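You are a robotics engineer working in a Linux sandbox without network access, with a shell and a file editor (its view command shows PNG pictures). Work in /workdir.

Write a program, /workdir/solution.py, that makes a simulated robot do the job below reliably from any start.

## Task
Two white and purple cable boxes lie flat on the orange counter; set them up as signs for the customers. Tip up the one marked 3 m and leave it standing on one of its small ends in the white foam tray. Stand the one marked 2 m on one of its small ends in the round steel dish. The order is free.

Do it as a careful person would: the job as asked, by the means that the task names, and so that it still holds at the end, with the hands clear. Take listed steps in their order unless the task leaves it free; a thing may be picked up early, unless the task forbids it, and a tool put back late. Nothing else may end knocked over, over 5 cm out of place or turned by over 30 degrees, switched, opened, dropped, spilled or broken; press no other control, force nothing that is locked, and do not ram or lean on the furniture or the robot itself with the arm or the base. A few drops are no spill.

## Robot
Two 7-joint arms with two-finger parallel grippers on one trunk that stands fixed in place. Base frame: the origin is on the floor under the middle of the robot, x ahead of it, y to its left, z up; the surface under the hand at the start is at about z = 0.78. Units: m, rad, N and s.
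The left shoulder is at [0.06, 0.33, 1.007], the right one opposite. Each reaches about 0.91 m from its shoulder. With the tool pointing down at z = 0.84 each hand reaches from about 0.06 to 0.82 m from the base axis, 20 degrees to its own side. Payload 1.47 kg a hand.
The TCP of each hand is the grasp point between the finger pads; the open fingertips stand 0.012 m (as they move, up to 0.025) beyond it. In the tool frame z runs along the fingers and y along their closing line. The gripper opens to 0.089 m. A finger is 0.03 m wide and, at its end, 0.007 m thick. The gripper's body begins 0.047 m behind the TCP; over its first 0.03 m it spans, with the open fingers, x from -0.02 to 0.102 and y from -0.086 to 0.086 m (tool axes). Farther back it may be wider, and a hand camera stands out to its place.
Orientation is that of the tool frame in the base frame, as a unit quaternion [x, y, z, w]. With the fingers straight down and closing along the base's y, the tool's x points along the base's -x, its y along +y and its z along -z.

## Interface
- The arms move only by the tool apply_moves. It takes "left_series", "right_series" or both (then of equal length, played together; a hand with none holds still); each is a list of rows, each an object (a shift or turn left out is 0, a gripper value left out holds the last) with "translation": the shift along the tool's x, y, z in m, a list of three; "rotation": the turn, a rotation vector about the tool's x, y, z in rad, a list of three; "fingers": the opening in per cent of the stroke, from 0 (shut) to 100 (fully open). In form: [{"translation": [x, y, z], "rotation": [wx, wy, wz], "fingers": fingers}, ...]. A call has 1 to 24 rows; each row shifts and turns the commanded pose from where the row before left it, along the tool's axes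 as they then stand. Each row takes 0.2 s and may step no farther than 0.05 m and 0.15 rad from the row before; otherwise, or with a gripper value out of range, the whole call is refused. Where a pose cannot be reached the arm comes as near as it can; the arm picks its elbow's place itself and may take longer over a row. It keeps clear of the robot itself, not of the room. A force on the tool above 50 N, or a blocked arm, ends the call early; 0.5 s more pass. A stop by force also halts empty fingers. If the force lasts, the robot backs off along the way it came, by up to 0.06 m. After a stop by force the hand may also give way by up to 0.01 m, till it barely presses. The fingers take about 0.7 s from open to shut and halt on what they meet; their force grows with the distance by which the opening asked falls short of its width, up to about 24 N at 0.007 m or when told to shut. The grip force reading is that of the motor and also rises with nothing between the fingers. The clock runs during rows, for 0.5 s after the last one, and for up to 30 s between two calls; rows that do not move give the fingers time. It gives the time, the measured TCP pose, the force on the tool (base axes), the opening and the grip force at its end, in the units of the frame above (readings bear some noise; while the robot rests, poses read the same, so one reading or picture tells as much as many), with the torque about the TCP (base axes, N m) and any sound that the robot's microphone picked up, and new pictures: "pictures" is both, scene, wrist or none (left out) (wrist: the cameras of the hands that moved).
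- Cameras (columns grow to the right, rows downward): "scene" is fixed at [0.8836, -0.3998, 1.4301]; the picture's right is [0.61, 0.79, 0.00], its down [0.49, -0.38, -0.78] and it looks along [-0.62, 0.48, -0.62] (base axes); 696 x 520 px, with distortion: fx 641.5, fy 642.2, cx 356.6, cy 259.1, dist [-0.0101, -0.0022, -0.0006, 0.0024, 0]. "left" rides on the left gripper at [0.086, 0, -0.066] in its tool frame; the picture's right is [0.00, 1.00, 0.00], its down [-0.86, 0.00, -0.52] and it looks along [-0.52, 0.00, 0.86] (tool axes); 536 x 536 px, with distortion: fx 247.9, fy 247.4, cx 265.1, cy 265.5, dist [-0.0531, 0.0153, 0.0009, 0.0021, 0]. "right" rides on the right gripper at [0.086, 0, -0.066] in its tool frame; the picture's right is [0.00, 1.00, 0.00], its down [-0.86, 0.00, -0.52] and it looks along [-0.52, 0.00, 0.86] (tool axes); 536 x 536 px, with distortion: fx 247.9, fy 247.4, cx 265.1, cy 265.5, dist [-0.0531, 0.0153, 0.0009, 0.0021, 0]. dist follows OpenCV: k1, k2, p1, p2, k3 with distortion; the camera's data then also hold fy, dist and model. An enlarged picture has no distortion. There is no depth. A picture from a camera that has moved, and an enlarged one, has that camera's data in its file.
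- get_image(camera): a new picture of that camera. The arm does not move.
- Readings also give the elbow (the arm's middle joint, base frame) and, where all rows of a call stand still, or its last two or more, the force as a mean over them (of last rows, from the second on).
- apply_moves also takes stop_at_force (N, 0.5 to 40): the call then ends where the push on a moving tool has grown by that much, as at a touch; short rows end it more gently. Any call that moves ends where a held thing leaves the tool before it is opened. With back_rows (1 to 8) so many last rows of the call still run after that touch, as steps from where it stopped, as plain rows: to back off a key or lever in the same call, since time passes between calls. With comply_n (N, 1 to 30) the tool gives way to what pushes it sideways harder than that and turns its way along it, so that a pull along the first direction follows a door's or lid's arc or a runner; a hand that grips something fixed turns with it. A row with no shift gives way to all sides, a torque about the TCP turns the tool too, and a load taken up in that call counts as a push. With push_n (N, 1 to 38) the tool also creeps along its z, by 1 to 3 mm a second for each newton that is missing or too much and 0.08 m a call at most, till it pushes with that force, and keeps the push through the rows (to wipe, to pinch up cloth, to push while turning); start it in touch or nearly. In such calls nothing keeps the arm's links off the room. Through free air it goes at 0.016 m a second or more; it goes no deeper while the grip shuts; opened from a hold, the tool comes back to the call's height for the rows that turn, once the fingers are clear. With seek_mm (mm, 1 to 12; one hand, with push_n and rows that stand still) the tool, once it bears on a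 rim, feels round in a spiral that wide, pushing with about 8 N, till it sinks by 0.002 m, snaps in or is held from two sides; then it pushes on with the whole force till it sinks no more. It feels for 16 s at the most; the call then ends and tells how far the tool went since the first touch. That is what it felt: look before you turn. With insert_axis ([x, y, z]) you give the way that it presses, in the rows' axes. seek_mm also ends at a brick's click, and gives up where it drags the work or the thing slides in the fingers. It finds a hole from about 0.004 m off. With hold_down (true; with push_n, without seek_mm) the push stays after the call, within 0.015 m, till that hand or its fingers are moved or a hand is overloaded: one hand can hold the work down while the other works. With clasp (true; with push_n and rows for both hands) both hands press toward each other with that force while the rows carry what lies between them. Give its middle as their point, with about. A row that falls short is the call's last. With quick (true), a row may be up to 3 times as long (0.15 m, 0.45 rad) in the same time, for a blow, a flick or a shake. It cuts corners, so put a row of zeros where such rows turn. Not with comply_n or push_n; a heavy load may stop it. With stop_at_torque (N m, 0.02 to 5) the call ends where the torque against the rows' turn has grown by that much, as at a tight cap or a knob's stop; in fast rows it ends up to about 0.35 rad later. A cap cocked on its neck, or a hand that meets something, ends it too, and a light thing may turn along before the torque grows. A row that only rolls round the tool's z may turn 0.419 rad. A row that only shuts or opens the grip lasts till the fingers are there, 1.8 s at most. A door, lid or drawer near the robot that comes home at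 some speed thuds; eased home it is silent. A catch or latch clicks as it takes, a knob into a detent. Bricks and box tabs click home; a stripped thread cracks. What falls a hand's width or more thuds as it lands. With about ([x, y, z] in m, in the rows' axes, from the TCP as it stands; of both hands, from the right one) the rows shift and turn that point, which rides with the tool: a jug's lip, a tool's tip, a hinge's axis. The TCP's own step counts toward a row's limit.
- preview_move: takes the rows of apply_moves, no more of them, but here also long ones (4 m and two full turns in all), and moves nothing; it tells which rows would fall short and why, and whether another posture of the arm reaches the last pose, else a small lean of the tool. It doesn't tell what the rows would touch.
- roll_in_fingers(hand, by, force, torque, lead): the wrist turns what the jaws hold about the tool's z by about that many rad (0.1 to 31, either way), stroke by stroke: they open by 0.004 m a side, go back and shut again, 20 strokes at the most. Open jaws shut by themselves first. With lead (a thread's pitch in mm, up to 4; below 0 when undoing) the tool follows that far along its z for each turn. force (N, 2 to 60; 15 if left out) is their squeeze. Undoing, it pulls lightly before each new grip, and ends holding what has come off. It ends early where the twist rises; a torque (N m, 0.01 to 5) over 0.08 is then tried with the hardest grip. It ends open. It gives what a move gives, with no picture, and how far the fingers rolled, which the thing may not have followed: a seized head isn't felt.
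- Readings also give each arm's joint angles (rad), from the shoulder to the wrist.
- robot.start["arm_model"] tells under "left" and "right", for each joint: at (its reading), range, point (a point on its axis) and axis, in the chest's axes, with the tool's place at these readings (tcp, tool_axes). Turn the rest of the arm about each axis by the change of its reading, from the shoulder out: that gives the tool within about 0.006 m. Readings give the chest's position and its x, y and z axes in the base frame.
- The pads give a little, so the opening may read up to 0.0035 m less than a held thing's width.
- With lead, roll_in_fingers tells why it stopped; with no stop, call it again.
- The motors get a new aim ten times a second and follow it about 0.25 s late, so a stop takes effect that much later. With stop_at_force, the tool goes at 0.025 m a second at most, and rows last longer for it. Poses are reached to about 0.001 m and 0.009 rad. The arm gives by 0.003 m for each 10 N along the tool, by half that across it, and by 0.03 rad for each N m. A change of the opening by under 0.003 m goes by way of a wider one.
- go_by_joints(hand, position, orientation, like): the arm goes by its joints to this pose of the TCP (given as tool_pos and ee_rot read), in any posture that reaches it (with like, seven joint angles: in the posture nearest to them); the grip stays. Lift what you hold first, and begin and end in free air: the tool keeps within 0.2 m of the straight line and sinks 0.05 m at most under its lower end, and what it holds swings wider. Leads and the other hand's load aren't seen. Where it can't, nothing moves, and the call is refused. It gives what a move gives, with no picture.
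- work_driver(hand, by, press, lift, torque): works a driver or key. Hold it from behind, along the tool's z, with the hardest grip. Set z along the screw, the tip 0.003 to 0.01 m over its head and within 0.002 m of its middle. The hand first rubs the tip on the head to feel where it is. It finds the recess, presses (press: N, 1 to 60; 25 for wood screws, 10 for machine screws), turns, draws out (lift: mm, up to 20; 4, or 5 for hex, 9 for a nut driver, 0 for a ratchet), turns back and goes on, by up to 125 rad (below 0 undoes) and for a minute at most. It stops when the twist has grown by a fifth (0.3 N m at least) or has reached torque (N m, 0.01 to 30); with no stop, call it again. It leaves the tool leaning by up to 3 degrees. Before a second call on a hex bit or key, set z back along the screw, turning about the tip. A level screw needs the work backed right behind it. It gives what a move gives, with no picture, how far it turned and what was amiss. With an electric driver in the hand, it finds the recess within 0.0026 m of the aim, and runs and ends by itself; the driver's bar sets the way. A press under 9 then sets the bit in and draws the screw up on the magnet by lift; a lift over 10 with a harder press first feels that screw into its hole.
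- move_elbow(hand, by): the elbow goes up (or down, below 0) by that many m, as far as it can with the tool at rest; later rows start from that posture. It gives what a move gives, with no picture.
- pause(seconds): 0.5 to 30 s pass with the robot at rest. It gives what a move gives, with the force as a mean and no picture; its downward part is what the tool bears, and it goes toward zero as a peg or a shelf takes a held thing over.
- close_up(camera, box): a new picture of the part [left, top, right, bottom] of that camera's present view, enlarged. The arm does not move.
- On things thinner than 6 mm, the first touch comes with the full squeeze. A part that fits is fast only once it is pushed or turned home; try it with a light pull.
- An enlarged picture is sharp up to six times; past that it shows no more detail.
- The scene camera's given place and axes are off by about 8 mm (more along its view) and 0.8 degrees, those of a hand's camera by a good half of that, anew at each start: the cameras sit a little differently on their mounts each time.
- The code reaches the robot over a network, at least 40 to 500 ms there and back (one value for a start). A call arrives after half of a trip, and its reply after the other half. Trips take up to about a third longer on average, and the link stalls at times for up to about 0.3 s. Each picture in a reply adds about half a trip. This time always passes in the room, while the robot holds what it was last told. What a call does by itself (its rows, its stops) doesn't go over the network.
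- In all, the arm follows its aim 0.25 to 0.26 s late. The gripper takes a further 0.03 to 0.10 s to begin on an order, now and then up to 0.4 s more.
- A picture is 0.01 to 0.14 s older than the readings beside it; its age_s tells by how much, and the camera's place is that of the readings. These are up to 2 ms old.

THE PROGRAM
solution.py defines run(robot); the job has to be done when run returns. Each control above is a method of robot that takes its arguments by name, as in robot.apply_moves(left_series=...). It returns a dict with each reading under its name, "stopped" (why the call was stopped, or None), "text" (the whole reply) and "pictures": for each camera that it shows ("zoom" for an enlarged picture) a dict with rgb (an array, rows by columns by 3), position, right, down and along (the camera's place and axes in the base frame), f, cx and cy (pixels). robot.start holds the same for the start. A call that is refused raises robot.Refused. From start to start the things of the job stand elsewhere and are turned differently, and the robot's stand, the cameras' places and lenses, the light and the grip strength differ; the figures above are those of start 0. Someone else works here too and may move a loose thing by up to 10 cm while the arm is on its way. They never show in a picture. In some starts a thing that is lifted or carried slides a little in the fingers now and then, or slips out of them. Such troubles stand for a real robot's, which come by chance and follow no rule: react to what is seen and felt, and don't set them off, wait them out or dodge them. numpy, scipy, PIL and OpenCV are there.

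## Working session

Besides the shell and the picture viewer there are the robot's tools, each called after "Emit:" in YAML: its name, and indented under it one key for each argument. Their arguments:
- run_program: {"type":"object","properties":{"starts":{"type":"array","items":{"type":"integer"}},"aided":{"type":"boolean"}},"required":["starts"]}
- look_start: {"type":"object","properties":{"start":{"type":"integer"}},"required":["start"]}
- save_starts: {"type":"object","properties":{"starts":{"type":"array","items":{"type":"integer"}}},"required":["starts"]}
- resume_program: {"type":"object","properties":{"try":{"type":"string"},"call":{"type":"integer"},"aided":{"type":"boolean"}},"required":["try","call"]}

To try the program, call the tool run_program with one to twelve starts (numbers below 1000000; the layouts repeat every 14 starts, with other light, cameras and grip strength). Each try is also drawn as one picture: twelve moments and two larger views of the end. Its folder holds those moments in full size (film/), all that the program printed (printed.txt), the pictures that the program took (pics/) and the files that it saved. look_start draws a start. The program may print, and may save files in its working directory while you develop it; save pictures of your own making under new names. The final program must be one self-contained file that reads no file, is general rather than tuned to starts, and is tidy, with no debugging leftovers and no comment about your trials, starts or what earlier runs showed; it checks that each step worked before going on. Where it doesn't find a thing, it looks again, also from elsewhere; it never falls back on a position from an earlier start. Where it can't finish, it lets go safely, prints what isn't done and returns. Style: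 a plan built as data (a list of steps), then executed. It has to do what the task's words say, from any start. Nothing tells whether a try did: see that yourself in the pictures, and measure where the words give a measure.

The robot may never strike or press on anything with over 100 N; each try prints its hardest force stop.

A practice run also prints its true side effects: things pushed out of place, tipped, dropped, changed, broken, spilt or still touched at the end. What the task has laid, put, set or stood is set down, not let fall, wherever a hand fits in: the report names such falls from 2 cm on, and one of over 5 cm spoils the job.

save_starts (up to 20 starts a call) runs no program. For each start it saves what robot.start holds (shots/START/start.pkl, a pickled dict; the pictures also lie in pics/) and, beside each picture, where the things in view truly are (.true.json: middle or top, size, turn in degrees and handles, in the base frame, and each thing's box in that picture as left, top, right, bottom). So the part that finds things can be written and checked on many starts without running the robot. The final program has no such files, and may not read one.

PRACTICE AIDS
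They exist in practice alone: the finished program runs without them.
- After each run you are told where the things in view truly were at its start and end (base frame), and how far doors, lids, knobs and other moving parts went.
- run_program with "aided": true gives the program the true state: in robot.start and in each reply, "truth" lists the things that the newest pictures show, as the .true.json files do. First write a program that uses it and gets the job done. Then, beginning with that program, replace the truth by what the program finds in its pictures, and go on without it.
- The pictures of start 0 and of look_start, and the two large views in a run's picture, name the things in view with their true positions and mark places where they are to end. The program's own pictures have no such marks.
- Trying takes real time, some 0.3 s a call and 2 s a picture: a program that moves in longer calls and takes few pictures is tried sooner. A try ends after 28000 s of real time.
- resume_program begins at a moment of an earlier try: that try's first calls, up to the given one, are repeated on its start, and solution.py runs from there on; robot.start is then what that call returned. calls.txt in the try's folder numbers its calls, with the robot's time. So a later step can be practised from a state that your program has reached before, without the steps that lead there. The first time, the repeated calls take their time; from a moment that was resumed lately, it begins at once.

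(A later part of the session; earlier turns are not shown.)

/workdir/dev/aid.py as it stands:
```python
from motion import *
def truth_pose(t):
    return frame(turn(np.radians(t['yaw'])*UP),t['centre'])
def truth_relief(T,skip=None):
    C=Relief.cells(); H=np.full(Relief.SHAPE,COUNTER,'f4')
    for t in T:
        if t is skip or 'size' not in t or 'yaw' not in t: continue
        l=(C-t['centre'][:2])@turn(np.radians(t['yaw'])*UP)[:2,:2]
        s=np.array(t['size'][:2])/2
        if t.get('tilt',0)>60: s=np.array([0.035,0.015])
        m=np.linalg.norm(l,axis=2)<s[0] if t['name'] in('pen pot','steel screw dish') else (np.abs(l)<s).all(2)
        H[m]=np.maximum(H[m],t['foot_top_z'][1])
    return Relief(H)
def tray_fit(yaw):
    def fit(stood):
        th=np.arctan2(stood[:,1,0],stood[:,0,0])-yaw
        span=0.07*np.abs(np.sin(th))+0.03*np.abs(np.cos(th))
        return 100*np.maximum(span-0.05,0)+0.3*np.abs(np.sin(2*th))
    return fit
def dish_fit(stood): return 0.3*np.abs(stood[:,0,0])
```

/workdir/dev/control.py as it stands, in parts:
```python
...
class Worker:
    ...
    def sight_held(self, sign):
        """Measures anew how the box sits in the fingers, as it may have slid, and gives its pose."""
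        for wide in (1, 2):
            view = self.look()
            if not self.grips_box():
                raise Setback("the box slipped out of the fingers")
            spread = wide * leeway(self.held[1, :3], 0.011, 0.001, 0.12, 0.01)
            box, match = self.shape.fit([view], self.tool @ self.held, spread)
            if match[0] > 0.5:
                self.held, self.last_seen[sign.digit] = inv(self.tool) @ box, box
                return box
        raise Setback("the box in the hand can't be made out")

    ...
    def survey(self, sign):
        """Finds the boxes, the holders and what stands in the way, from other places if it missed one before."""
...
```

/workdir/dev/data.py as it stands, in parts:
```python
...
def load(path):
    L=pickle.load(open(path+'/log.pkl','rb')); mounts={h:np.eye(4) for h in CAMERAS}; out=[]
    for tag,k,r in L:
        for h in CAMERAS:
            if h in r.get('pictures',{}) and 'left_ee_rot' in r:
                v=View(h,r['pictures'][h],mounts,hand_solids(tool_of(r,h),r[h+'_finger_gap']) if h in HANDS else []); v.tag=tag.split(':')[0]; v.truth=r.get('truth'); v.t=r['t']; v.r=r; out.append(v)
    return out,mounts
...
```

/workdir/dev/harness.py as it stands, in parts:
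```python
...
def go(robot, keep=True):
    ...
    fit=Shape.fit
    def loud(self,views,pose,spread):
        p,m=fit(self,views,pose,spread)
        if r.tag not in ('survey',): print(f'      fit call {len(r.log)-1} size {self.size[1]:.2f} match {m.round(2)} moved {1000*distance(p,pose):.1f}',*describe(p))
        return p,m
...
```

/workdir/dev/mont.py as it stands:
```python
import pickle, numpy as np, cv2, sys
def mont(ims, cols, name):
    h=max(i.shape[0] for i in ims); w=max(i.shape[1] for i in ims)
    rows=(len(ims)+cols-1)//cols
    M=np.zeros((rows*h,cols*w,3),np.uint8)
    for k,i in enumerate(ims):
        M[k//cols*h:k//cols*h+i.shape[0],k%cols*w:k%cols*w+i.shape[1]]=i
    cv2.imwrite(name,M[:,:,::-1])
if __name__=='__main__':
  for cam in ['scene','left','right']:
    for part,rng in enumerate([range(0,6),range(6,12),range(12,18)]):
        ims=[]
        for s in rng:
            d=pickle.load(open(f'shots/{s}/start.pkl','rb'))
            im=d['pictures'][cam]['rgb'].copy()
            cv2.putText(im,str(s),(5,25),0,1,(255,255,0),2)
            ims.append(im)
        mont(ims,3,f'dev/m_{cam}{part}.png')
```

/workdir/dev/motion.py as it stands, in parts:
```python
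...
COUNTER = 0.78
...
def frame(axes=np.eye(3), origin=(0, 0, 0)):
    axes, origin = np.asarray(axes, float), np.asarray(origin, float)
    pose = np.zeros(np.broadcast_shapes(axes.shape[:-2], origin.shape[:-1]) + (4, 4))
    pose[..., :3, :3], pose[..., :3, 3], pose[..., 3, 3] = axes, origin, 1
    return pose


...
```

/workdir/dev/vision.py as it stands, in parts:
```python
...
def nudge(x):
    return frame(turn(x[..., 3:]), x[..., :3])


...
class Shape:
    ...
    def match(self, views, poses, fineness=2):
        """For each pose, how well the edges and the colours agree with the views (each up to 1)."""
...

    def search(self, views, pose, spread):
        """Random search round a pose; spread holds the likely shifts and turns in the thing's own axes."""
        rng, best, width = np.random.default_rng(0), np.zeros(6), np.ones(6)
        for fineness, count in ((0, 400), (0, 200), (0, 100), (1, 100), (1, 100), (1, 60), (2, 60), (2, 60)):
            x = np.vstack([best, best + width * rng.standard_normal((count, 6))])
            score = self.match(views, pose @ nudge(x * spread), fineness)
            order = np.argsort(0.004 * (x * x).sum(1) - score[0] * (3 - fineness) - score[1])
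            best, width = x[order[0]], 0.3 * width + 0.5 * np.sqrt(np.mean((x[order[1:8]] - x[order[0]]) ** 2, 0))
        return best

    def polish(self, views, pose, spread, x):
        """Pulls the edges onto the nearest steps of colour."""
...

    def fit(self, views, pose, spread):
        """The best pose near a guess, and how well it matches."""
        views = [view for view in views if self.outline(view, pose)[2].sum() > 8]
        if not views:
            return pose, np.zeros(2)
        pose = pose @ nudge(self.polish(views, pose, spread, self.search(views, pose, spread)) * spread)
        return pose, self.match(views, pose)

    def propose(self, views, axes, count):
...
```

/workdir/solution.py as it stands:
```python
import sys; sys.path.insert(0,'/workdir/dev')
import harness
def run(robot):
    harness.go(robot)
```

View /workdir/dev/g.png

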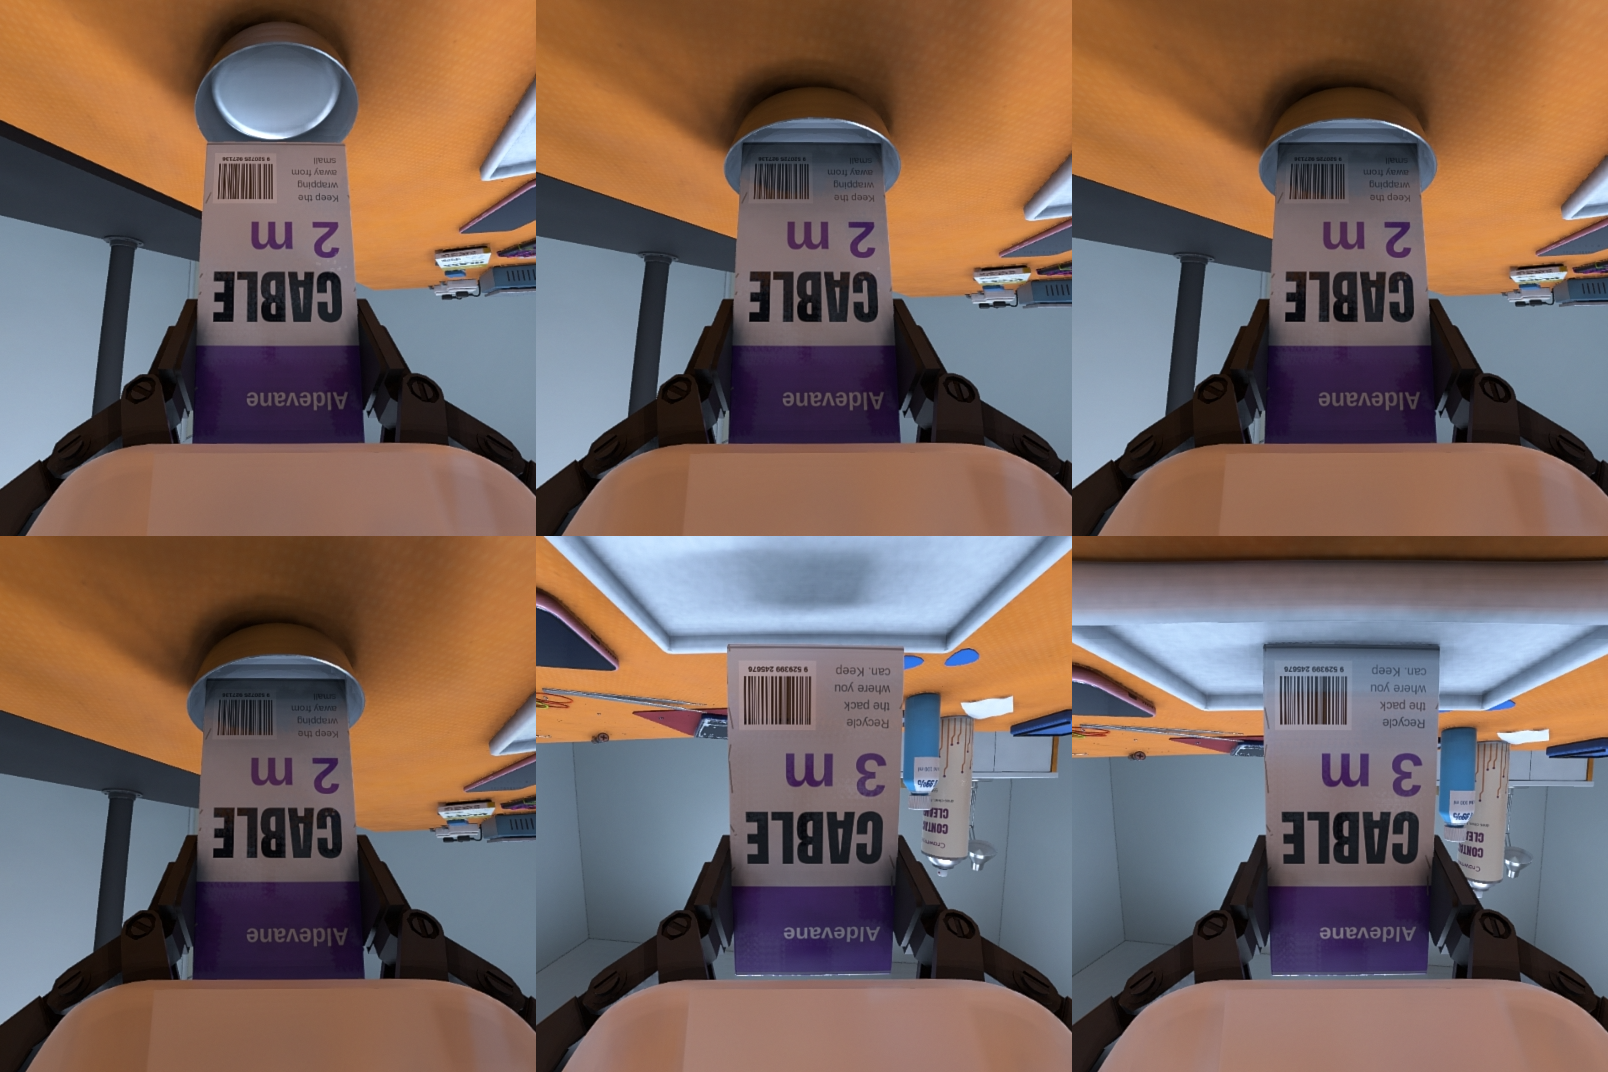

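```bash
cd /workdir; python3 - <<'EOF'
import re
s=open('dev/vision.py').read()
s=s.replace('''    def search(self, views, pose, spread):
        """Random search round a pose; spread holds the likely shifts and turns in the thing's own axes."""
        rng, best, width = np.random.default_rng(0), np.zeros(6), np.ones(6)
''','''    def search(self, views, pose, spread, seed):
        """Random search round a pose; spread holds the likely shifts and turns in the thing's own axes."""
        rng, best, width = np.random.default_rng(seed), np.zeros(6), np.ones(6)
''')
s=s.replace('''    def fit(self, views, pose, spread):
        """The best pose near a guess, and how well it matches."""
        views = [view for view in views if self.outline(view, pose)[2].sum() > 8]
        if not views:
            return pose, np.zeros(2)
        pose = pose @ nudge(self.polish(views, pose, spread, self.search(views, pose, spread)) * spread)
        return pose, self.match(views, pose)
''','''    def fit(self, views, pose, spread, searches=1):
        """The best pose near a guess, and how well it matches."""
        views = [view for view in views if self.outline(view, pose)[2].sum() > 8]
        if not views:
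            return pose, np.zeros(2)
        starts = [np.zeros(6)] + [self.search(views, pose, spread, seed) for seed in range(searches)]
        poses = pose @ nudge(np.array([self.polish(views, pose, spread, x) for x in starts]) * spread)
        matches = self.match(views, poses).T
        best = (matches @ (2, 1)).argmax()
        return poses[best], matches[best]
''')
open('dev/vision.py','w').write(s)
s=open('dev/control.py').read()
s=s.replace("self.shape.fit([view], self.tool @ self.held, spread)","self.shape.fit([view], self.tool @ self.held, spread, searches=4)")
open('dev/control.py','w').write(s)
s=open('dev/harness.py').read()
s=s.replace("def loud(self,views,pose,spread):\n        p,m=fit(self,views,pose,spread)","def loud(self,views,pose,spread,**k):\n        p,m=fit(self,views,pose,spread,**k)")
open('dev/harness.py','w').write(s)
EOF
cat > dev/showcarve.py <<'EOF'
import sys,pickle; sys.path.insert(0,'/workdir/dev')
from data import *
from aid import *
from mont import mont
def paint(H):
    im=cv2.applyColorMap(np.clip((H-COUNTER)/0.16*255,0,255).astype(np.uint8),cv2.COLORMAP_JET)[:,:,::-1].copy()
    im[H<COUNTER+0.001]=40
    return cv2.resize(im[::-1,::-1],None,fx=2,fy=2,interpolation=cv2.INTER_NEAREST)
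def outline(im,T):
    H=truth_relief(T).heights
    m=cv2.resize((H[::-1,::-1]>COUNTER+0.001).astype(np.uint8),None,fx=2,fy=2,interpolation=cv2.INTER_NEAREST)
    cv2.drawContours(im,cv2.findContours(m,cv2.RETR_LIST,cv2.CHAIN_APPROX_NONE)[0],-1,(255,255,255),1); return im
if __name__=='__main__':
    ims=[]
    for p in sys.argv[1:]:
        S=pickle.load(open(p+'/states.pkl','rb')); L=pickle.load(open(p+'/log.pkl','rb'))
        T=L[0][2].get('truth') or []
        for s in S[:1]+S[-1:]:
            im=outline(paint(s['carved']),T); cv2.putText(im,p[-12:],(5,20),0,0.6,(255,255,0),1); ims.append(im)
    mont(ims,2,'/workdir/dev/g.png')
EOF
python3 dev/showcarve.py runs/008_start0; python3 - <<'EOF'
import sys,pickle; sys.path.insert(0,'/workdir/dev')
from mont import mont
L=pickle.load(open('/workdir/runs/008_start0/log.pkl','rb'))
ims=[p['rgb'] for t,k,r in L[3:18] for p in r.get('pictures',{}).values()]
mont(ims[:6],3,'/workdir/dev/log.png')
EOF
```

```text
(no output)
```

View /workdir/dev/g.png

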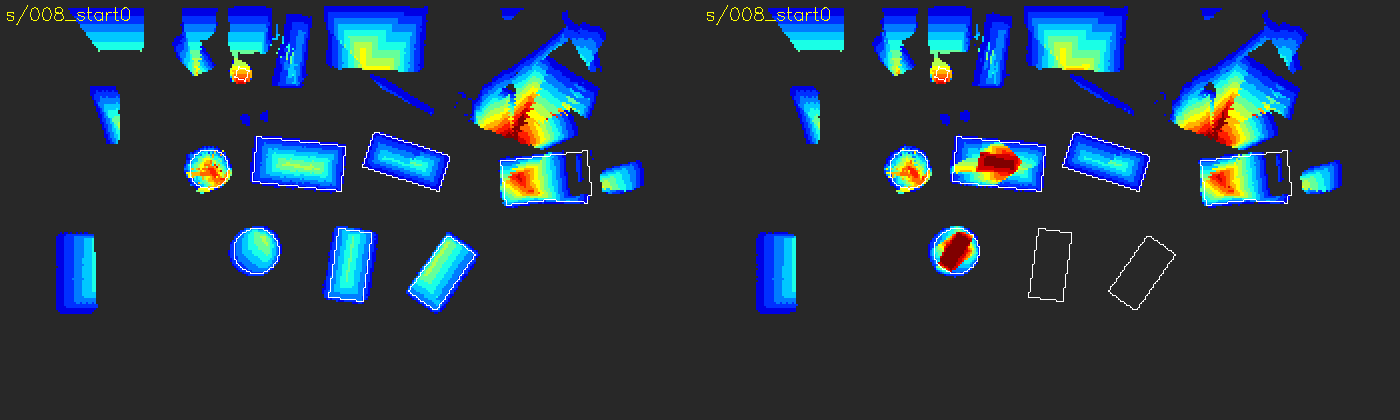

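View /workdir/dev/log.png

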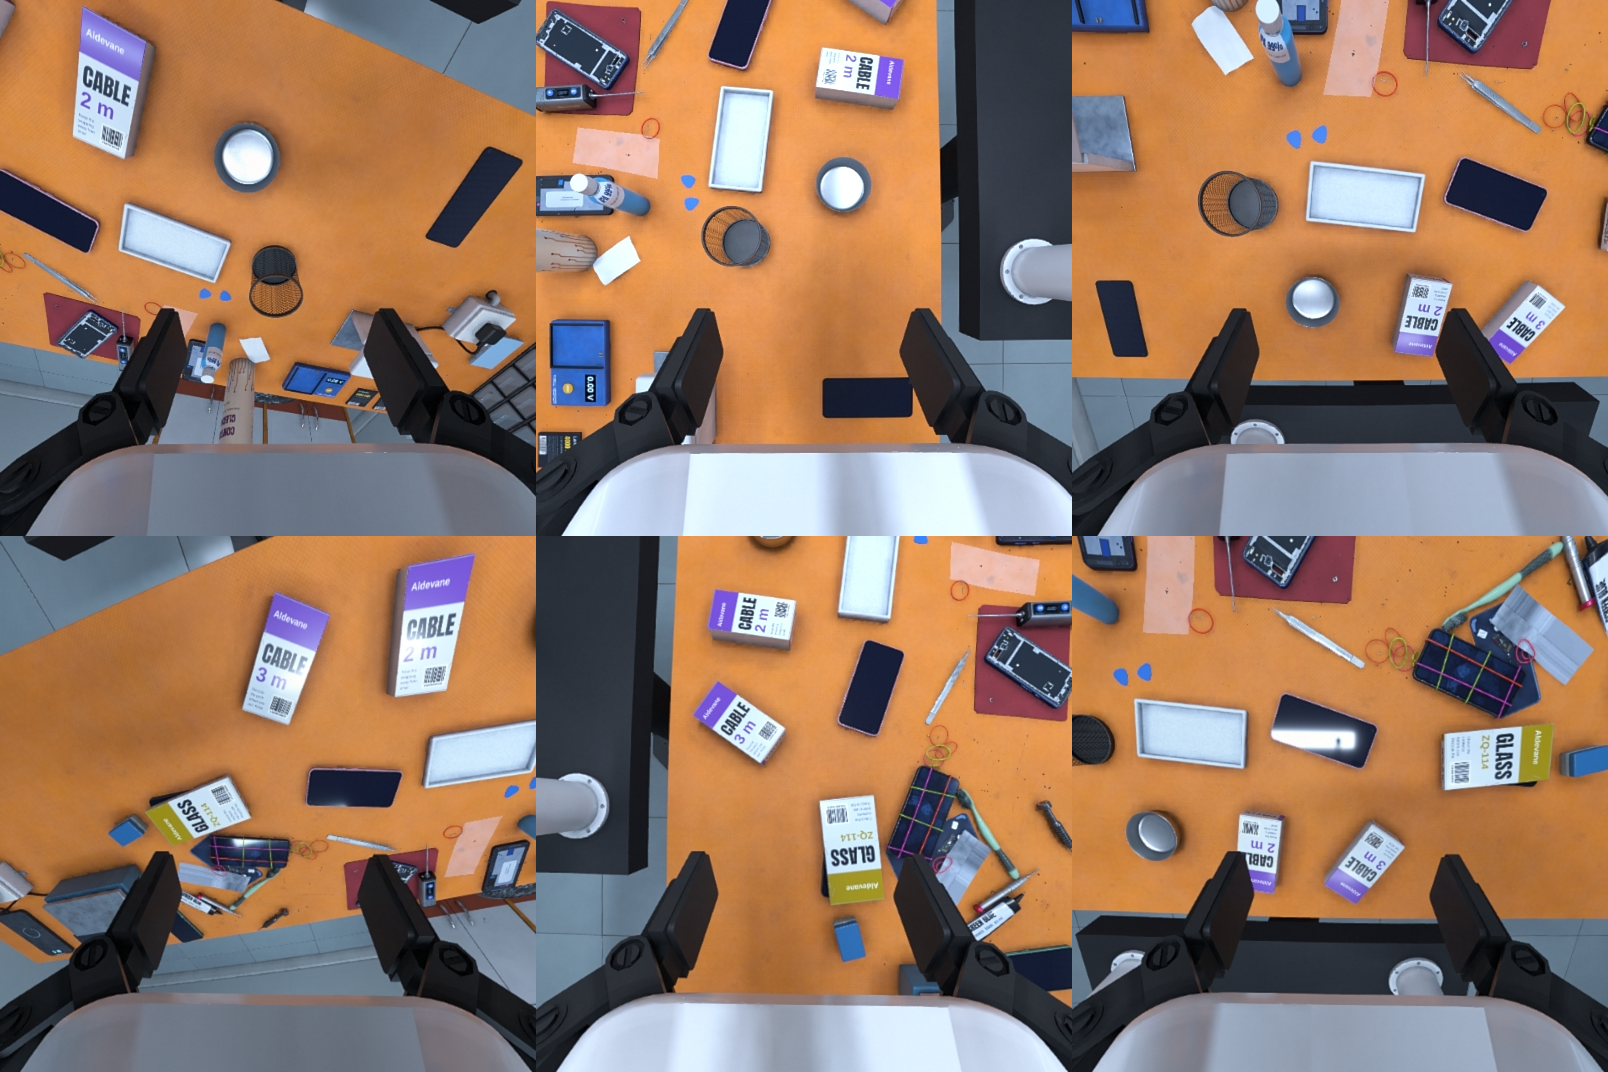

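Emit:
run_program:
  starts: [1,2,3,4,5,6]
  aided: true

```text
start 1: the program ran to its end; ended at 208 s after 92 calls; force stops 0; side effects: none; picture: runs/009_start1/film.png
truly, at the start (base frame, m): boxed cable middle [0.532, -0.089, 0.795], turned -20.0 degrees; foam screen tray middle [0.66, 0.15, 0.787], turned 84.0 degrees; boxed cable middle [0.373, -0.161, 0.795], turned 65.0 degrees; steel screw dish middle [0.462, 0.382, 0.792], turned 175.0 degrees; pen pot middle [0.65, 0.33, 0.829], turned 90.0 degrees; opening pick middle [0.748, 0.26, 0.78], turned 110.0 degrees; new phone screen middle [0.44, 0.6, 0.781], turned 90.0 degrees; opening pick middle [0.757, 0.219, 0.78], turned -120.0 degrees; alcohol bottle cap middle [0.84, 0.264, 0.898], turned -110.0 degrees; phone middle [0.665, -0.065, 0.784], turned 162.0 degrees; alcohol bottle middle [0.84, 0.264, 0.841], turned -110.0 degrees; UV lamp start button middle [0.742, 0.595, 0.888], slid to -0.0 (shut 0.0, open 0.002)
truly, at the end (base frame, m): boxed cable middle [0.66, 0.15, 0.854], turned -96.0 degrees; foam screen tray middle [0.66, 0.15, 0.787], turned 84.0 degrees; boxed cable middle [0.461, 0.385, 0.86], turned 35.0 degrees; steel screw dish middle [0.461, 0.385, 0.792], turned 175.0 degrees; new phone screen middle [0.44, 0.6, 0.781], turned 90.0 degrees
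truly, parts that move: UV lamp start button slides from 0 (shut) to 2 (open) mm: -0 at the start, -0 to -0 on the way, -0 at the end; tweezers spring leg turns from 0 (shut) to 3 (open) degrees: -0 at the start, -0 to -0 on the way, -0 at the end; glue remover rod turns from 0 (shut) to 360 (open) degrees: 0 at the start, 0 to 0 on the way, 0 at the end; glue remover power button slides from 0 (shut) to 2 (open) mm: -0 at the start, -0 to -0 on the way, -0 at the end
Both boxes stand in their places.

start 2: the program ran to its end; ended at 311 s after 129 calls; force stops 0; side effects: none; picture: runs/009_start2/film.png
truly, at the start (base frame, m): boxed cable middle [0.439, -0.236, 0.795], turned 110.0 degrees; foam screen tray middle [0.679, 0.131, 0.787], turned -96.0 degrees; boxed cable middle [0.474, -0.044, 0.795], turned 162.0 degrees; steel screw dish middle [0.449, 0.266, 0.792], turned 53.0 degrees; phone middle [0.665, -0.065, 0.784], turned 162.0 degrees; boxed screen guard middle [0.632, -0.345, 0.795], turned -173.0 degrees; phone middle [0.625, -0.35, 0.784], turned 176.0 degrees; stretched pink rubber band middle [0.74, -0.28, 0.787]; pink rubber band middle [0.777, -0.187, 0.781]; rubber-banded phone middle [0.756, -0.286, 0.787], turned -21.0 degrees; stretched green rubber band middle [0.752, -0.298, 0.788]; stretched green rubber band middle [0.772, -0.246, 0.787]; green rubber band middle [0.784, -0.176, 0.784]; pen pot middle [0.65, 0.33, 0.829], turned 90.0 degrees; orange rubber band middle [0.787, -0.145, 0.781]; stretched pink rubber band middle [0.732, -0.349, 0.789]
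truly, at the end (base frame, m): boxed cable middle [0.677, 0.132, 0.854], turned -95.0 degrees; foam screen tray middle [0.679, 0.131, 0.787], turned -96.0 degrees; boxed cable middle [0.448, 0.267, 0.859], turned -101.0 degrees; steel screw dish middle [0.449, 0.267, 0.792], turned 53.0 degrees; new phone screen middle [0.44, 0.6, 0.781], turned 90.0 degrees
truly, parts that move: tweezers spring leg turns from 0 (shut) to 3 (open) degrees: -0 at the start, -0 to -0 on the way, -0 at the end; glue remover rod turns from 0 (shut) to 360 (open) degrees: 0 at the start, 0 to 0 on the way, 0 at the end; contact cleaner spray button slides from 0 (shut) to 2 (open) mm: -0 at the start, -0 to -0 on the way, -0 at the end; UV lamp start button slides from 0 (shut) to 2 (open) mm: -0 at the start, -0 to -0 on the way, -0 at the end
!! tip_up 2 Setback('stopped in row 7 (right hand): the held thing left the tool; the commanded pose is now the measured one')
Both boxes stand in their places.

start 3: the program ran to its end; ended at 265 s after 115 calls; force stops 0; side effects: none; picture: runs/009_start3/film.png
truly, at the start (base frame, m): boxed cable middle [0.517, -0.157, 0.795], turned 144.0 degrees; foam screen tray middle [0.66, 0.1, 0.787], turned 84.0 degrees; boxed cable middle [0.445, 0.064, 0.795], turned 92.0 degrees; steel screw dish middle [0.389, 0.189, 0.792], turned 95.0 degrees; pen pot middle [0.65, 0.28, 0.829], turned 90.0 degrees; new phone screen middle [0.44, 0.55, 0.781], turned 90.0 degrees; opening pick middle [0.748, 0.21, 0.78], turned 110.0 degrees; phone middle [0.665, -0.115, 0.784], turned 162.0 degrees; opening pick middle [0.757, 0.169, 0.78], turned -120.0 degrees; alcohol bottle cap middle [0.84, 0.214, 0.898], turned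 -110.0 degrees
truly, at the end (base frame, m): boxed cable middle [0.661, 0.099, 0.854], turned -96.0 degrees; foam screen tray middle [0.66, 0.101, 0.787], turned 84.0 degrees; boxed cable middle [0.391, 0.19, 0.859], turned 119.0 degrees; steel screw dish middle [0.39, 0.189, 0.792], turned 94.0 degrees
truly, parts that move: tweezers spring leg turns from 0 (shut) to 3 (open) degrees: -0 at the start, -0 to -0 on the way, -0 at the end; glue remover rod turns from 0 (shut) to 360 (open) degrees: 0 at the start, 0 to 0 on the way, 0 at the end
!! take_hold 2 Setback('the box is no longer where it was')
Both boxes stand in their places.

start 4: the program ran to its end; ended at 271 s after 114 calls; force stops 0; side effects: none; picture: runs/009_start4/film.png
truly, at the start (base frame, m): boxed cable middle [0.426, -0.237, 0.795], turned -155.0 degrees; foam screen tray middle [0.66, 0.15, 0.787], turned 84.0 degrees; boxed cable middle [0.44, -0.003, 0.795], turned -88.0 degrees; steel screw dish middle [0.411, 0.342, 0.792], turned 169.0 degrees; phone middle [0.665, -0.065, 0.784], turned 162.0 degrees; boxed screen guard middle [0.632, -0.345, 0.795], turned -173.0 degrees
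truly, at the end (base frame, m): boxed cable middle [0.661, 0.151, 0.854], turned -96.0 degrees; foam screen tray middle [0.66, 0.15, 0.787], turned 84.0 degrees; boxed cable middle [0.411, 0.34, 0.859], turned 12.0 degrees; steel screw dish middle [0.411, 0.341, 0.792], turned 168.0 degrees; new phone screen middle [0.44, 0.6, 0.781], turned 90.0 degrees
truly, parts that move: tweezers spring leg turns from 0 (shut) to 3 (open) degrees: -0 at the start, -0 to -0 on the way, -0 at the end; glue remover rod turns from 0 (shut) to 360 (open) degrees: 0 at the start, 0 to 0 on the way, 0 at the end; glue remover power button slides from 0 (shut) to 2 (open) mm: -0 at the start, -0 to -0 on the way, -0 at the end
!! take_hold 3 Setback('the box is no longer where it was')
Both boxes stand in their places.

start 5: the program ran to its end; ended at 260 s after 115 calls; force stops 0; side effects: none; picture: runs/009_start5/film.png
truly, at the start (base frame, m): boxed cable middle [0.348, -0.16, 0.795], turned 137.0 degrees; foam screen tray middle [0.648, 0.085, 0.787], turned 172.0 degrees; boxed cable middle [0.493, -0.134, 0.795], turned -1.0 degrees; steel screw dish middle [0.357, 0.188, 0.792], turned -61.0 degrees; pen pot middle [0.6, 0.28, 0.829], turned 90.0 degrees; phone middle [0.615, -0.115, 0.784], turned 162.0 degrees; opening pick middle [0.698, 0.21, 0.78], turned 110.0 degrees; opening pick middle [0.707, 0.169, 0.78], turned -120.0 degrees; alcohol bottle cap middle [0.79, 0.214, 0.898], turned -110.0 degrees; alcohol bottle middle [0.79, 0.214, 0.841], turned -110.0 degrees; boxed screen guard middle [0.582, -0.395, 0.795], turned -173.0 degrees; new phone screen middle [0.39, 0.55, 0.781], turned 90.0 degrees; phone middle [0.575, -0.4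, 0.784], turned 176.0 degrees
truly, at the end (base frame, m): boxed cable middle [0.647, 0.083, 0.854], turned 173.0 degrees; foam screen tray middle [0.648, 0.085, 0.787], turned 172.0 degrees; boxed cable middle [0.355, 0.188, 0.859], turned 45.0 degrees; steel screw dish middle [0.355, 0.188, 0.792], turned -60.0 degrees; new phone screen middle [0.39, 0.55, 0.781], turned 90.0 degrees
truly, parts that move: UV lamp start button slides from 0 (shut) to 2 (open) mm: -0 at the start, -0 to -0 on the way, -0 at the end; contact cleaner spray button slides from 0 (shut) to 2 (open) mm: -0 at the start, -0 to -0 on the way, -0 at the end; glue remover rod turns from 0 (shut) to 360 (open) degrees: 0 at the start, 0 to 0 on the way, 0 at the end; tweezers spring leg turns from 0 (shut) to 3 (open) degrees: -0 at the start, -0 to -0 on the way, -0 at the end; glue remover power button slides from 0 (shut) to 2 (open) mm: -0 at the start, -0 to -0 on the way, -0 at the end
!! take_hold 3 Setback('the box is no longer where it was')
Both boxes stand in their places.

start 6: the program ran to its end; ended at 259 s after 114 calls; force stops 0; side effects: none; picture: runs/009_start6/film.png
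truly, at the start (base frame, m): boxed cable middle [0.378, -0.204, 0.795], turned 91.0 degrees; foam screen tray middle [0.61, 0.1, 0.787], turned 84.0 degrees; boxed cable middle [0.457, -0.055, 0.795], turned 89.0 degrees; steel screw dish middle [0.4, 0.147, 0.792], turned 163.0 degrees; pen pot middle [0.6, 0.28, 0.829], turned 90.0 degrees; phone middle [0.615, -0.115, 0.784], turned 162.0 degrees
truly, at the end (base frame, m): boxed cable middle [0.609, 0.1, 0.854], turned -96.0 degrees; foam screen tray middle [0.61, 0.1, 0.787], turned 84.0 degrees; boxed cable middle [0.4, 0.148, 0.859], turned 137.0 degrees; steel screw dish middle [0.4, 0.148, 0.792], turned 163.0 degrees; new phone screen middle [0.39, 0.55, 0.781], turned 90.0 degrees
truly, parts that move: UV lamp start button slides from 0 (shut) to 2 (open) mm: -0 at the start, -0 to -0 on the way, -0 at the end; contact cleaner spray button slides from 0 (shut) to 2 (open) mm: -0 at the start, -0 to -0 on the way, -0 at the end; glue remover rod turns from 0 (shut) to 360 (open) degrees: 0 at the start, 0 to 0 on the way, 0 at the end; tweezers spring leg turns from 0 (shut) to 3 (open) degrees: -0 at the start, -0 to -0 on the way, -0 at the end
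!! take_hold 3 Setback('the box is no longer where it was')
Both boxes stand in their places.
```

```bash
cd /workdir; cp solution.py dev/solution_dev.py; cat > dev/build.py <<'EOF'
"""Joins the three dev modules into the single-file program."""
import re,sys
HEAD='''"""Stands the 3 m cable box in the foam tray and the 2 m box in the steel dish.

The hand cameras survey the counter, models of the things are fitted to the pictures, and a way is planned for
the arm that reaches best. The job is a list of steps; each checks its result, and a setback leads to a new survey.
Poses are 4 x 4 matrices in the base frame. A box's x runs across it, y to its purple end, z out of its printed face.
"""
import itertools
from collections import Counter, namedtuple
from functools import cached_property

import cv2
import numpy as np
from scipy.optimize import least_squares
from scipy.spatial.transform import Rotation
'''
parts=[]
for name,title in (('motion','Geometry and planning'),('vision','Seeing'),('control','The job')):
    lines=[l for l in open(f'/workdir/dev/{name}.py').read().splitlines() if not re.match(r'(import|from) ',l)]
    parts.append(f'# {title} '.ljust(100,'-')+'\n\n'+'\n'.join(lines).strip('\n')+'\n')
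text=HEAD+'\n'+'\n\n'.join(parts)
open(sys.argv[1] if len(sys.argv)>1 else '/workdir/solution.py','w').write(text)
print(len(text.splitlines()),'lines; longest',max(map(len,text.splitlines())))
EOF
python3 dev/build.py dev/final.py; for s in 1 2 3; do echo == $s; grep -v "^-- \(clear\|confirm\|plan\|let\)" runs/009_start$s/out.txt; done
```

```text
949 lines; longest 124
== 1
-- survey None calls 4-18 t=36.1 cpu=11.7
   box 2 [0.3734, -0.161, 0.7958] 64.5 0.2
   box 3 [0.5329, -0.0888, 0.7953] -19.8 0.0
   holder white foam tray [0.6614, 0.1499, 0.7888] -96.0 0.3
   holder round steel dish [0.4623, 0.3839, 0.7903] -160.0 0.2
-- reach_over 3 calls 19-20 t=51.8 cpu=0.0
   way left cost 2.86 end [0. 1. 0.] of 239 rank [0]
      fit call 22 size 0.14 match [0.83 0.87] moved 2.6 [0.5322, -0.0875, 0.7974] -19.7 0.1
      fit call 24 size 0.14 match [0.83 0.86] moved 1.8 [0.5323, -0.0877, 0.797] -19.7 0.1
      fit call 27 size 0.14 match [0.81 0.83] moved 1.3 [0.531, -0.0877, 0.7968] -19.6 0.1
-- take_hold 3 calls 21-27 t=63.5 cpu=0.7
      fit call 29 size 0.14 match [0.86 0.83] moved 0.3 [0.5313, -0.0883, 0.8373] -19.5 0.4
      fit call 31 size 0.14 match [0.83 0.72] moved 1.1 [0.596, 0.0324, 0.8665] -57.2 45.4
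      fit call 33 size 0.14 match [0.8  0.77] moved 0.3 [0.6633, 0.1505, 0.891] -96.2 91.0
-- tip_up 3 calls 28-33 t=75.8 cpu=1.6
      fit call 33 size 0.09 match [0.83 0.92] moved 2.5 [0.6597, 0.1514, 0.7878] -95.9 0.1
      fit call 35 size 0.14 match [0.81 0.76] moved 0.3 [0.6591, 0.1512, 0.8891] -96.1 90.3
      fit call 35 size 0.09 match [0.62 0.92] moved 2.3 [0.6599, 0.1514, 0.7878] -95.9 0.2
      fit call 37 size 0.14 match [0.8  0.77] moved 0.3 [0.6595, 0.1515, 0.8551] -96.1 90.1
-- set_down 3 calls 34-37 t=83.9 cpu=1.8
-- survey 3 calls 42-56 t=123.0 cpu=8.2
   box 2 [0.3734, -0.1609, 0.7958] 64.5 0.1
   box 3 [0.6609, 0.1508, 0.8545] -96.2 90.0
   holder white foam tray [0.6616, 0.15, 0.7898] -96.1 0.2
   holder round steel dish [0.4623, 0.384, 0.7902] -160.0 0.4
-- reach_over 2 calls 57-58 t=137.2 cpu=0.0
   way left cost 1.78 end [0. 1. 0.] of 420 rank [0]
      fit call 60 size 0.14 match [0.85 0.87] moved 1.6 [0.3736, -0.16, 0.7971] 64.6 0.1
      fit call 62 size 0.14 match [0.84 0.82] moved 1.1 [0.3736, -0.1606, 0.7968] 64.6 0.1
      fit call 65 size 0.14 match [0.83 0.83] moved 0.4 [0.3736, -0.1602, 0.7967] 64.6 0.1
-- take_hold 2 calls 59-65 t=148.9 cpu=0.7
      fit call 67 size 0.14 match [0.87 0.81] moved 0.4 [0.3739, -0.1602, 0.8247] 64.6 0.1
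      fit call 69 size 0.14 match [0.85 0.79] moved 1.0 [0.4183, 0.1123, 0.8674] 49.5 44.7
      fit call 71 size 0.14 match [0.8  0.76] moved 1.4 [0.4616, 0.3849, 0.9005] 35.3 90.1
-- tip_up 2 calls 66-71 t=161.6 cpu=2.0
      fit call 71 size 0.09 match [0.72 0.88] moved 1.6 [0.4618, 0.3835, 0.7916] -160.0 0.3
      fit call 73 size 0.14 match [0.79 0.66] moved 0.6 [0.4617, 0.3846, 0.8608] 35.2 90.3
-- set_down 2 calls 72-73 t=168.1 cpu=0.8
-- survey 2 calls 78-92 t=207.4 cpu=10.3
   box 3 [0.6609, 0.1508, 0.8545] -96.2 90.0
   box 2 [0.4616, 0.3866, 0.861] 35.0 90.2
   holder white foam tray [0.6616, 0.1494, 0.7891] -96.0 0.2
   holder round steel dish [0.4616, 0.3864, 0.7897] -160.0 0.4
Both boxes stand in their places.
== 2
-- survey None calls 4-18 t=41.6 cpu=11.5
   box 3 [0.439, -0.236, 0.7946] 110.2 0.0
   box 2 [0.4738, -0.0436, 0.7951] 162.1 0.1
   holder white foam tray [0.679, 0.1322, 0.788] -96.0 0.3
   holder round steel dish [0.4478, 0.2669, 0.7907] 136.0 0.0
-- reach_over 3 calls 19-20 t=57.2 cpu=0.0
   way right cost 4.29 end [0. 1. 0.] of 63 rank [0]
      fit call 22 size 0.14 match [0.85 0.9 ] moved 1.7 [0.4386, -0.2359, 0.7962] 110.1 0.0
      fit call 24 size 0.14 match [0.84 0.89] moved 1.1 [0.4387, -0.2359, 0.7957] 110.1 0.1
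      fit call 27 size 0.14 match [0.84 0.85] moved 2.9 [0.4408, -0.2379, 0.7959] 110.2 0.0
-- take_hold 3 calls 21-27 t=69.3 cpu=0.7
      fit call 29 size 0.14 match [0.86 0.84] moved 0.4 [0.4411, -0.2385, 0.8384] 110.3 0.0
      fit call 31 size 0.14 match [0.8  0.88] moved 42.0 [0.5625, -0.0839, 0.8698] -173.1 69.9
      fit call 33 size 0.14 match [0.76 0.84] moved 4.6 [0.7161, 0.1312, 0.9412] -95.8 108.4
-- tip_up 3 calls 28-33 t=83.2 cpu=2.5
      fit call 33 size 0.09 match [0.8  0.83] moved 1.9 [0.6771, 0.1318, 0.7876] -95.9 0.3
      fit call 35 size 0.14 match [0.75 0.84] moved 1.9 [0.6766, 0.1318, 0.8888] -95.4 87.5
      fit call 35 size 0.09 match [0.77 0.92] moved 1.2 [0.6778, 0.1318, 0.7878] -96.0 0.2
      fit call 37 size 0.14 match [0.75 0.78] moved 0.2 [0.6779, 0.1313, 0.8895] -95.5 90.0
      fit call 37 size 0.09 match [0.76 0.93] moved 1.4 [0.6777, 0.1317, 0.7878] -96.0 0.1
      fit call 39 size 0.14 match [0.75 0.77] moved 0.4 [0.6768, 0.1324, 0.8542] -95.5 89.6
-- set_down 3 calls 34-39 t=95.5 cpu=2.6
-- survey 3 calls 44-58 t=135.7 cpu=8.4
   box 2 [0.4694, -0.0356, 0.7952] 159.1 0.1
   box 3 [0.6761, 0.1333, 0.854] -94.9 90.0
   holder white foam tray [0.6789, 0.1325, 0.7886] -96.0 0.2
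   holder round steel dish [0.4479, 0.267, 0.7909] 136.0 0.1
-- reach_over 2 calls 59-60 t=149.9 cpu=0.0
   way right cost 1.72 end [0. 1. 0.] of 577 rank [0]
      fit call 62 size 0.14 match [0.85 0.9 ] moved 1.6 [0.4696, -0.0369, 0.796] 159.0 0.1
      fit call 64 size 0.14 match [0.85 0.88] moved 0.4 [0.4697, -0.037, 0.7956] 159.0 0.1
      fit call 67 size 0.14 match [0.83 0.86] moved 1.1 [0.4695, -0.0359, 0.7956] 158.9 0.2
-- take_hold 2 calls 61-67 t=162.0 cpu=0.6
      fit call 69 size 0.14 match [0.85 0.85] moved 0.4 [0.4683, -0.0357, 0.8235] 158.9 0.3
      fit call 71 size 0.14 match [0.85 0.8 ] moved 0.4 [0.4592, 0.1173, 0.8663] -137.9 44.8
!! tip_up 2 Setback('stopped in row 7 (right hand): the held thing left the tool; the commanded pose is now the measured one')
-- tip_up 2 calls 68-72 t=172.8 cpu=1.2
-- survey None calls 77-91 t=216.0 cpu=9.4
   box 2 [0.4801, 0.1131, 0.7954] -128.8 0.2
   box 3 [0.6761, 0.1333, 0.8541] -94.9 90.1
   holder white foam tray [0.6788, 0.1325, 0.7886] -96.0 0.2
   holder round steel dish [0.4477, 0.2671, 0.7909] -72.0 0.1
-- reach_over 2 calls 92-93 t=230.8 cpu=0.0
   way right cost 3.23 end [0. 1. 0.] of 112 rank [0]
      fit call 95 size 0.14 match [0.85 0.9 ] moved 2.1 [0.4817, 0.112, 0.7961] -128.7 0.1
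      fit call 97 size 0.14 match [0.84 0.88] moved 0.5 [0.482, 0.1119, 0.7957] -128.7 0.1
      fit call 100 size 0.14 match [0.82 0.84] moved 1.2 [0.4822, 0.113, 0.7953] -128.7 0.2
-- take_hold 2 calls 94-100 t=243.2 cpu=0.6
      fit call 102 size 0.14 match [0.86 0.84] moved 0.2 [0.4839, 0.112, 0.8225] -128.8 0.2
      fit call 104 size 0.14 match [0.84 0.79] moved 0.8 [0.464, 0.1913, 0.8888] -115.6 44.6
      fit call 106 size 0.14 match [0.75 0.73] moved 4.1 [0.4492, 0.266, 0.8955] -101.5 91.8
-- tip_up 2 calls 101-106 t=257.3 cpu=1.9
      fit call 106 size 0.09 match [0.65 0.79] moved 0.6 [0.448, 0.2672, 0.7914] -72.0 0.1
      fit call 108 size 0.14 match [0.75 0.74] moved 0.2 [0.4481, 0.2675, 0.899] -101.5 90.2
      fit call 108 size 0.09 match [0.68 0.84] moved 0.5 [0.4479, 0.2669, 0.7914] -72.0 0.1
      fit call 110 size 0.14 match [0.75 0.6 ] moved 0.3 [0.4484, 0.2679, 0.8591] -101.6 90.9
-- set_down 2 calls 107-110 t=266.1 cpu=1.7
-- survey 2 calls 115-129 t=310.0 cpu=10.4
   box 3 [0.6762, 0.1332, 0.8539] -94.8 90.1
   box 2 [0.4474, 0.2679, 0.8598] -100.9 91.1
   holder white foam tray [0.6793, 0.1324, 0.7888] -96.1 0.2
   holder round steel dish [0.4483, 0.2678, 0.7906] -0.0 0.0
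Both boxes stand in their places.
== 3
-- survey None calls 4-18 t=37.5 cpu=12.0
   box 2 [0.4448, 0.0649, 0.7949] 91.7 0.1
   box 3 [0.5172, -0.1569, 0.7951] 144.4 0.2
   holder white foam tray [0.6608, 0.1005, 0.7887] -96.1 0.2
   holder round steel dish [0.3887, 0.1904, 0.7906] 88.0 0.2
-- reach_over 3 calls 19-20 t=52.6 cpu=0.0
   way right cost 2.39 end [0. 1. 0.] of 140 rank [0]
      fit call 22 size 0.14 match [0.85 0.89] moved 1.0 [0.517, -0.1579, 0.7949] 144.4 0.1
      fit call 24 size 0.14 match [0.84 0.88] moved 0.3 [0.5168, -0.1581, 0.7951] 144.4 0.1
      fit call 27 size 0.14 match [0.82 0.84] moved 1.9 [0.5186, -0.158, 0.795] 144.4 0.1
-- take_hold 3 calls 21-27 t=63.1 cpu=0.7
      fit call 29 size 0.14 match [0.84 0.84] moved 0.6 [0.5186, -0.1588, 0.8213] 144.4 0.3
      fit call 31 size 0.14 match [0.83 0.78] moved 0.8 [0.5884, -0.0266, 0.8842] -155.8 45.0
      fit call 33 size 0.14 match [0.76 0.75] moved 0.9 [0.6586, 0.099, 0.8913] -96.2 90.7
-- tip_up 3 calls 28-33 t=75.3 cpu=2.0
      fit call 33 size 0.09 match [0.61 0.93] moved 1.6 [0.6596, 0.0999, 0.7878] -96.0 0.1
      fit call 35 size 0.14 match [0.76 0.69] moved 0.3 [0.6604, 0.0993, 0.8551] -96.3 90.7
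-- set_down 3 calls 34-35 t=80.6 cpu=0.9
-- survey 3 calls 40-54 t=118.8 cpu=7.7
   box 2 [0.4449, 0.0648, 0.7949] 91.7 0.1
   box 3 [0.6621, 0.0997, 0.8553] -96.6 90.2
   holder white foam tray [0.6602, 0.1019, 0.7926] -96.0 0.1
   holder round steel dish [0.3888, 0.1905, 0.7906] 88.0 0.3
-- reach_over 2 calls 55-56 t=133.7 cpu=0.0
   way right cost 1.64 end [0. 1. 0.] of 544 rank [0]
      fit call 58 size 0.14 match [0.84 0.89] moved 1.2 [0.4442, 0.0639, 0.795] 91.9 0.1
      fit call 60 size 0.14 match [0.43 0.39] moved 31.2 [0.4154, 0.0517, 0.7948] 92.4 0.1
!! take_hold 2 Setback('the box is no longer where it was')
-- take_hold 2 calls 57-60 t=138.7 cpu=0.4
-- survey None calls 63-77 t=177.4 cpu=9.3
   box 2 [0.3849, 0.0517, 0.7947] 92.4 0.0
   box 3 [0.6618, 0.0998, 0.8549] -96.3 90.1
   holder white foam tray [0.6603, 0.1017, 0.7924] -96.0 0.1
   holder round steel dish [0.3886, 0.1906, 0.7905] 88.0 0.4
-- reach_over 2 calls 78-79 t=194.3 cpu=0.0
   way left cost 1.7 end [0. 1. 0.] of 631 rank [0]
      fit call 81 size 0.14 match [0.85 0.89] moved 2.2 [0.3853, 0.0512, 0.7969] 92.4 0.0
      fit call 83 size 0.14 match [0.82 0.88] moved 2.2 [0.3852, 0.051, 0.7969] 92.4 0.1
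      fit call 86 size 0.14 match [0.83 0.84] moved 0.7 [0.3848, 0.0516, 0.7967] 92.2 0.1
-- take_hold 2 calls 80-86 t=204.9 cpu=0.7
      fit call 88 size 0.14 match [0.84 0.84] moved 0.3 [0.3831, 0.0507, 0.8237] 92.1 0.1
      fit call 90 size 0.14 match [0.81 0.81] moved 1.0 [0.3887, 0.121, 0.8922] 104.9 45.0
      fit call 92 size 0.14 match [0.79 0.81] moved 0.4 [0.3884, 0.1916, 0.8998] 118.3 89.5
-- tip_up 2 calls 87-92 t=217.0 cpu=1.9
      fit call 92 size 0.09 match [0.74 0.8 ] moved 3.0 [0.3908, 0.1899, 0.7924] 88.0 0.3
      fit call 94 size 0.14 match [0.79 0.81] moved 0.3 [0.3909, 0.1893, 0.8998] 118.2 89.8
      fit call 94 size 0.09 match [0.74 0.77] moved 3.3 [0.3909, 0.1898, 0.7926] 88.0 0.3
      fit call 96 size 0.14 match [0.77 0.71] moved 0.3 [0.3923, 0.1896, 0.8603] 118.1 90.4
-- set_down 2 calls 93-96 t=224.9 cpu=1.8
-- survey 2 calls 101-115 t=264.8 cpu=12.8
   box 3 [0.6619, 0.0996, 0.855] -96.3 90.0
   box 2 [0.3906, 0.1909, 0.86] 118.3 90.5
   holder white foam tray [0.6603, 0.1019, 0.7924] -96.0 0.1
   holder round steel dish [0.3898, 0.1906, 0.791] 87.9 0.5
Both boxes stand in their places.
```

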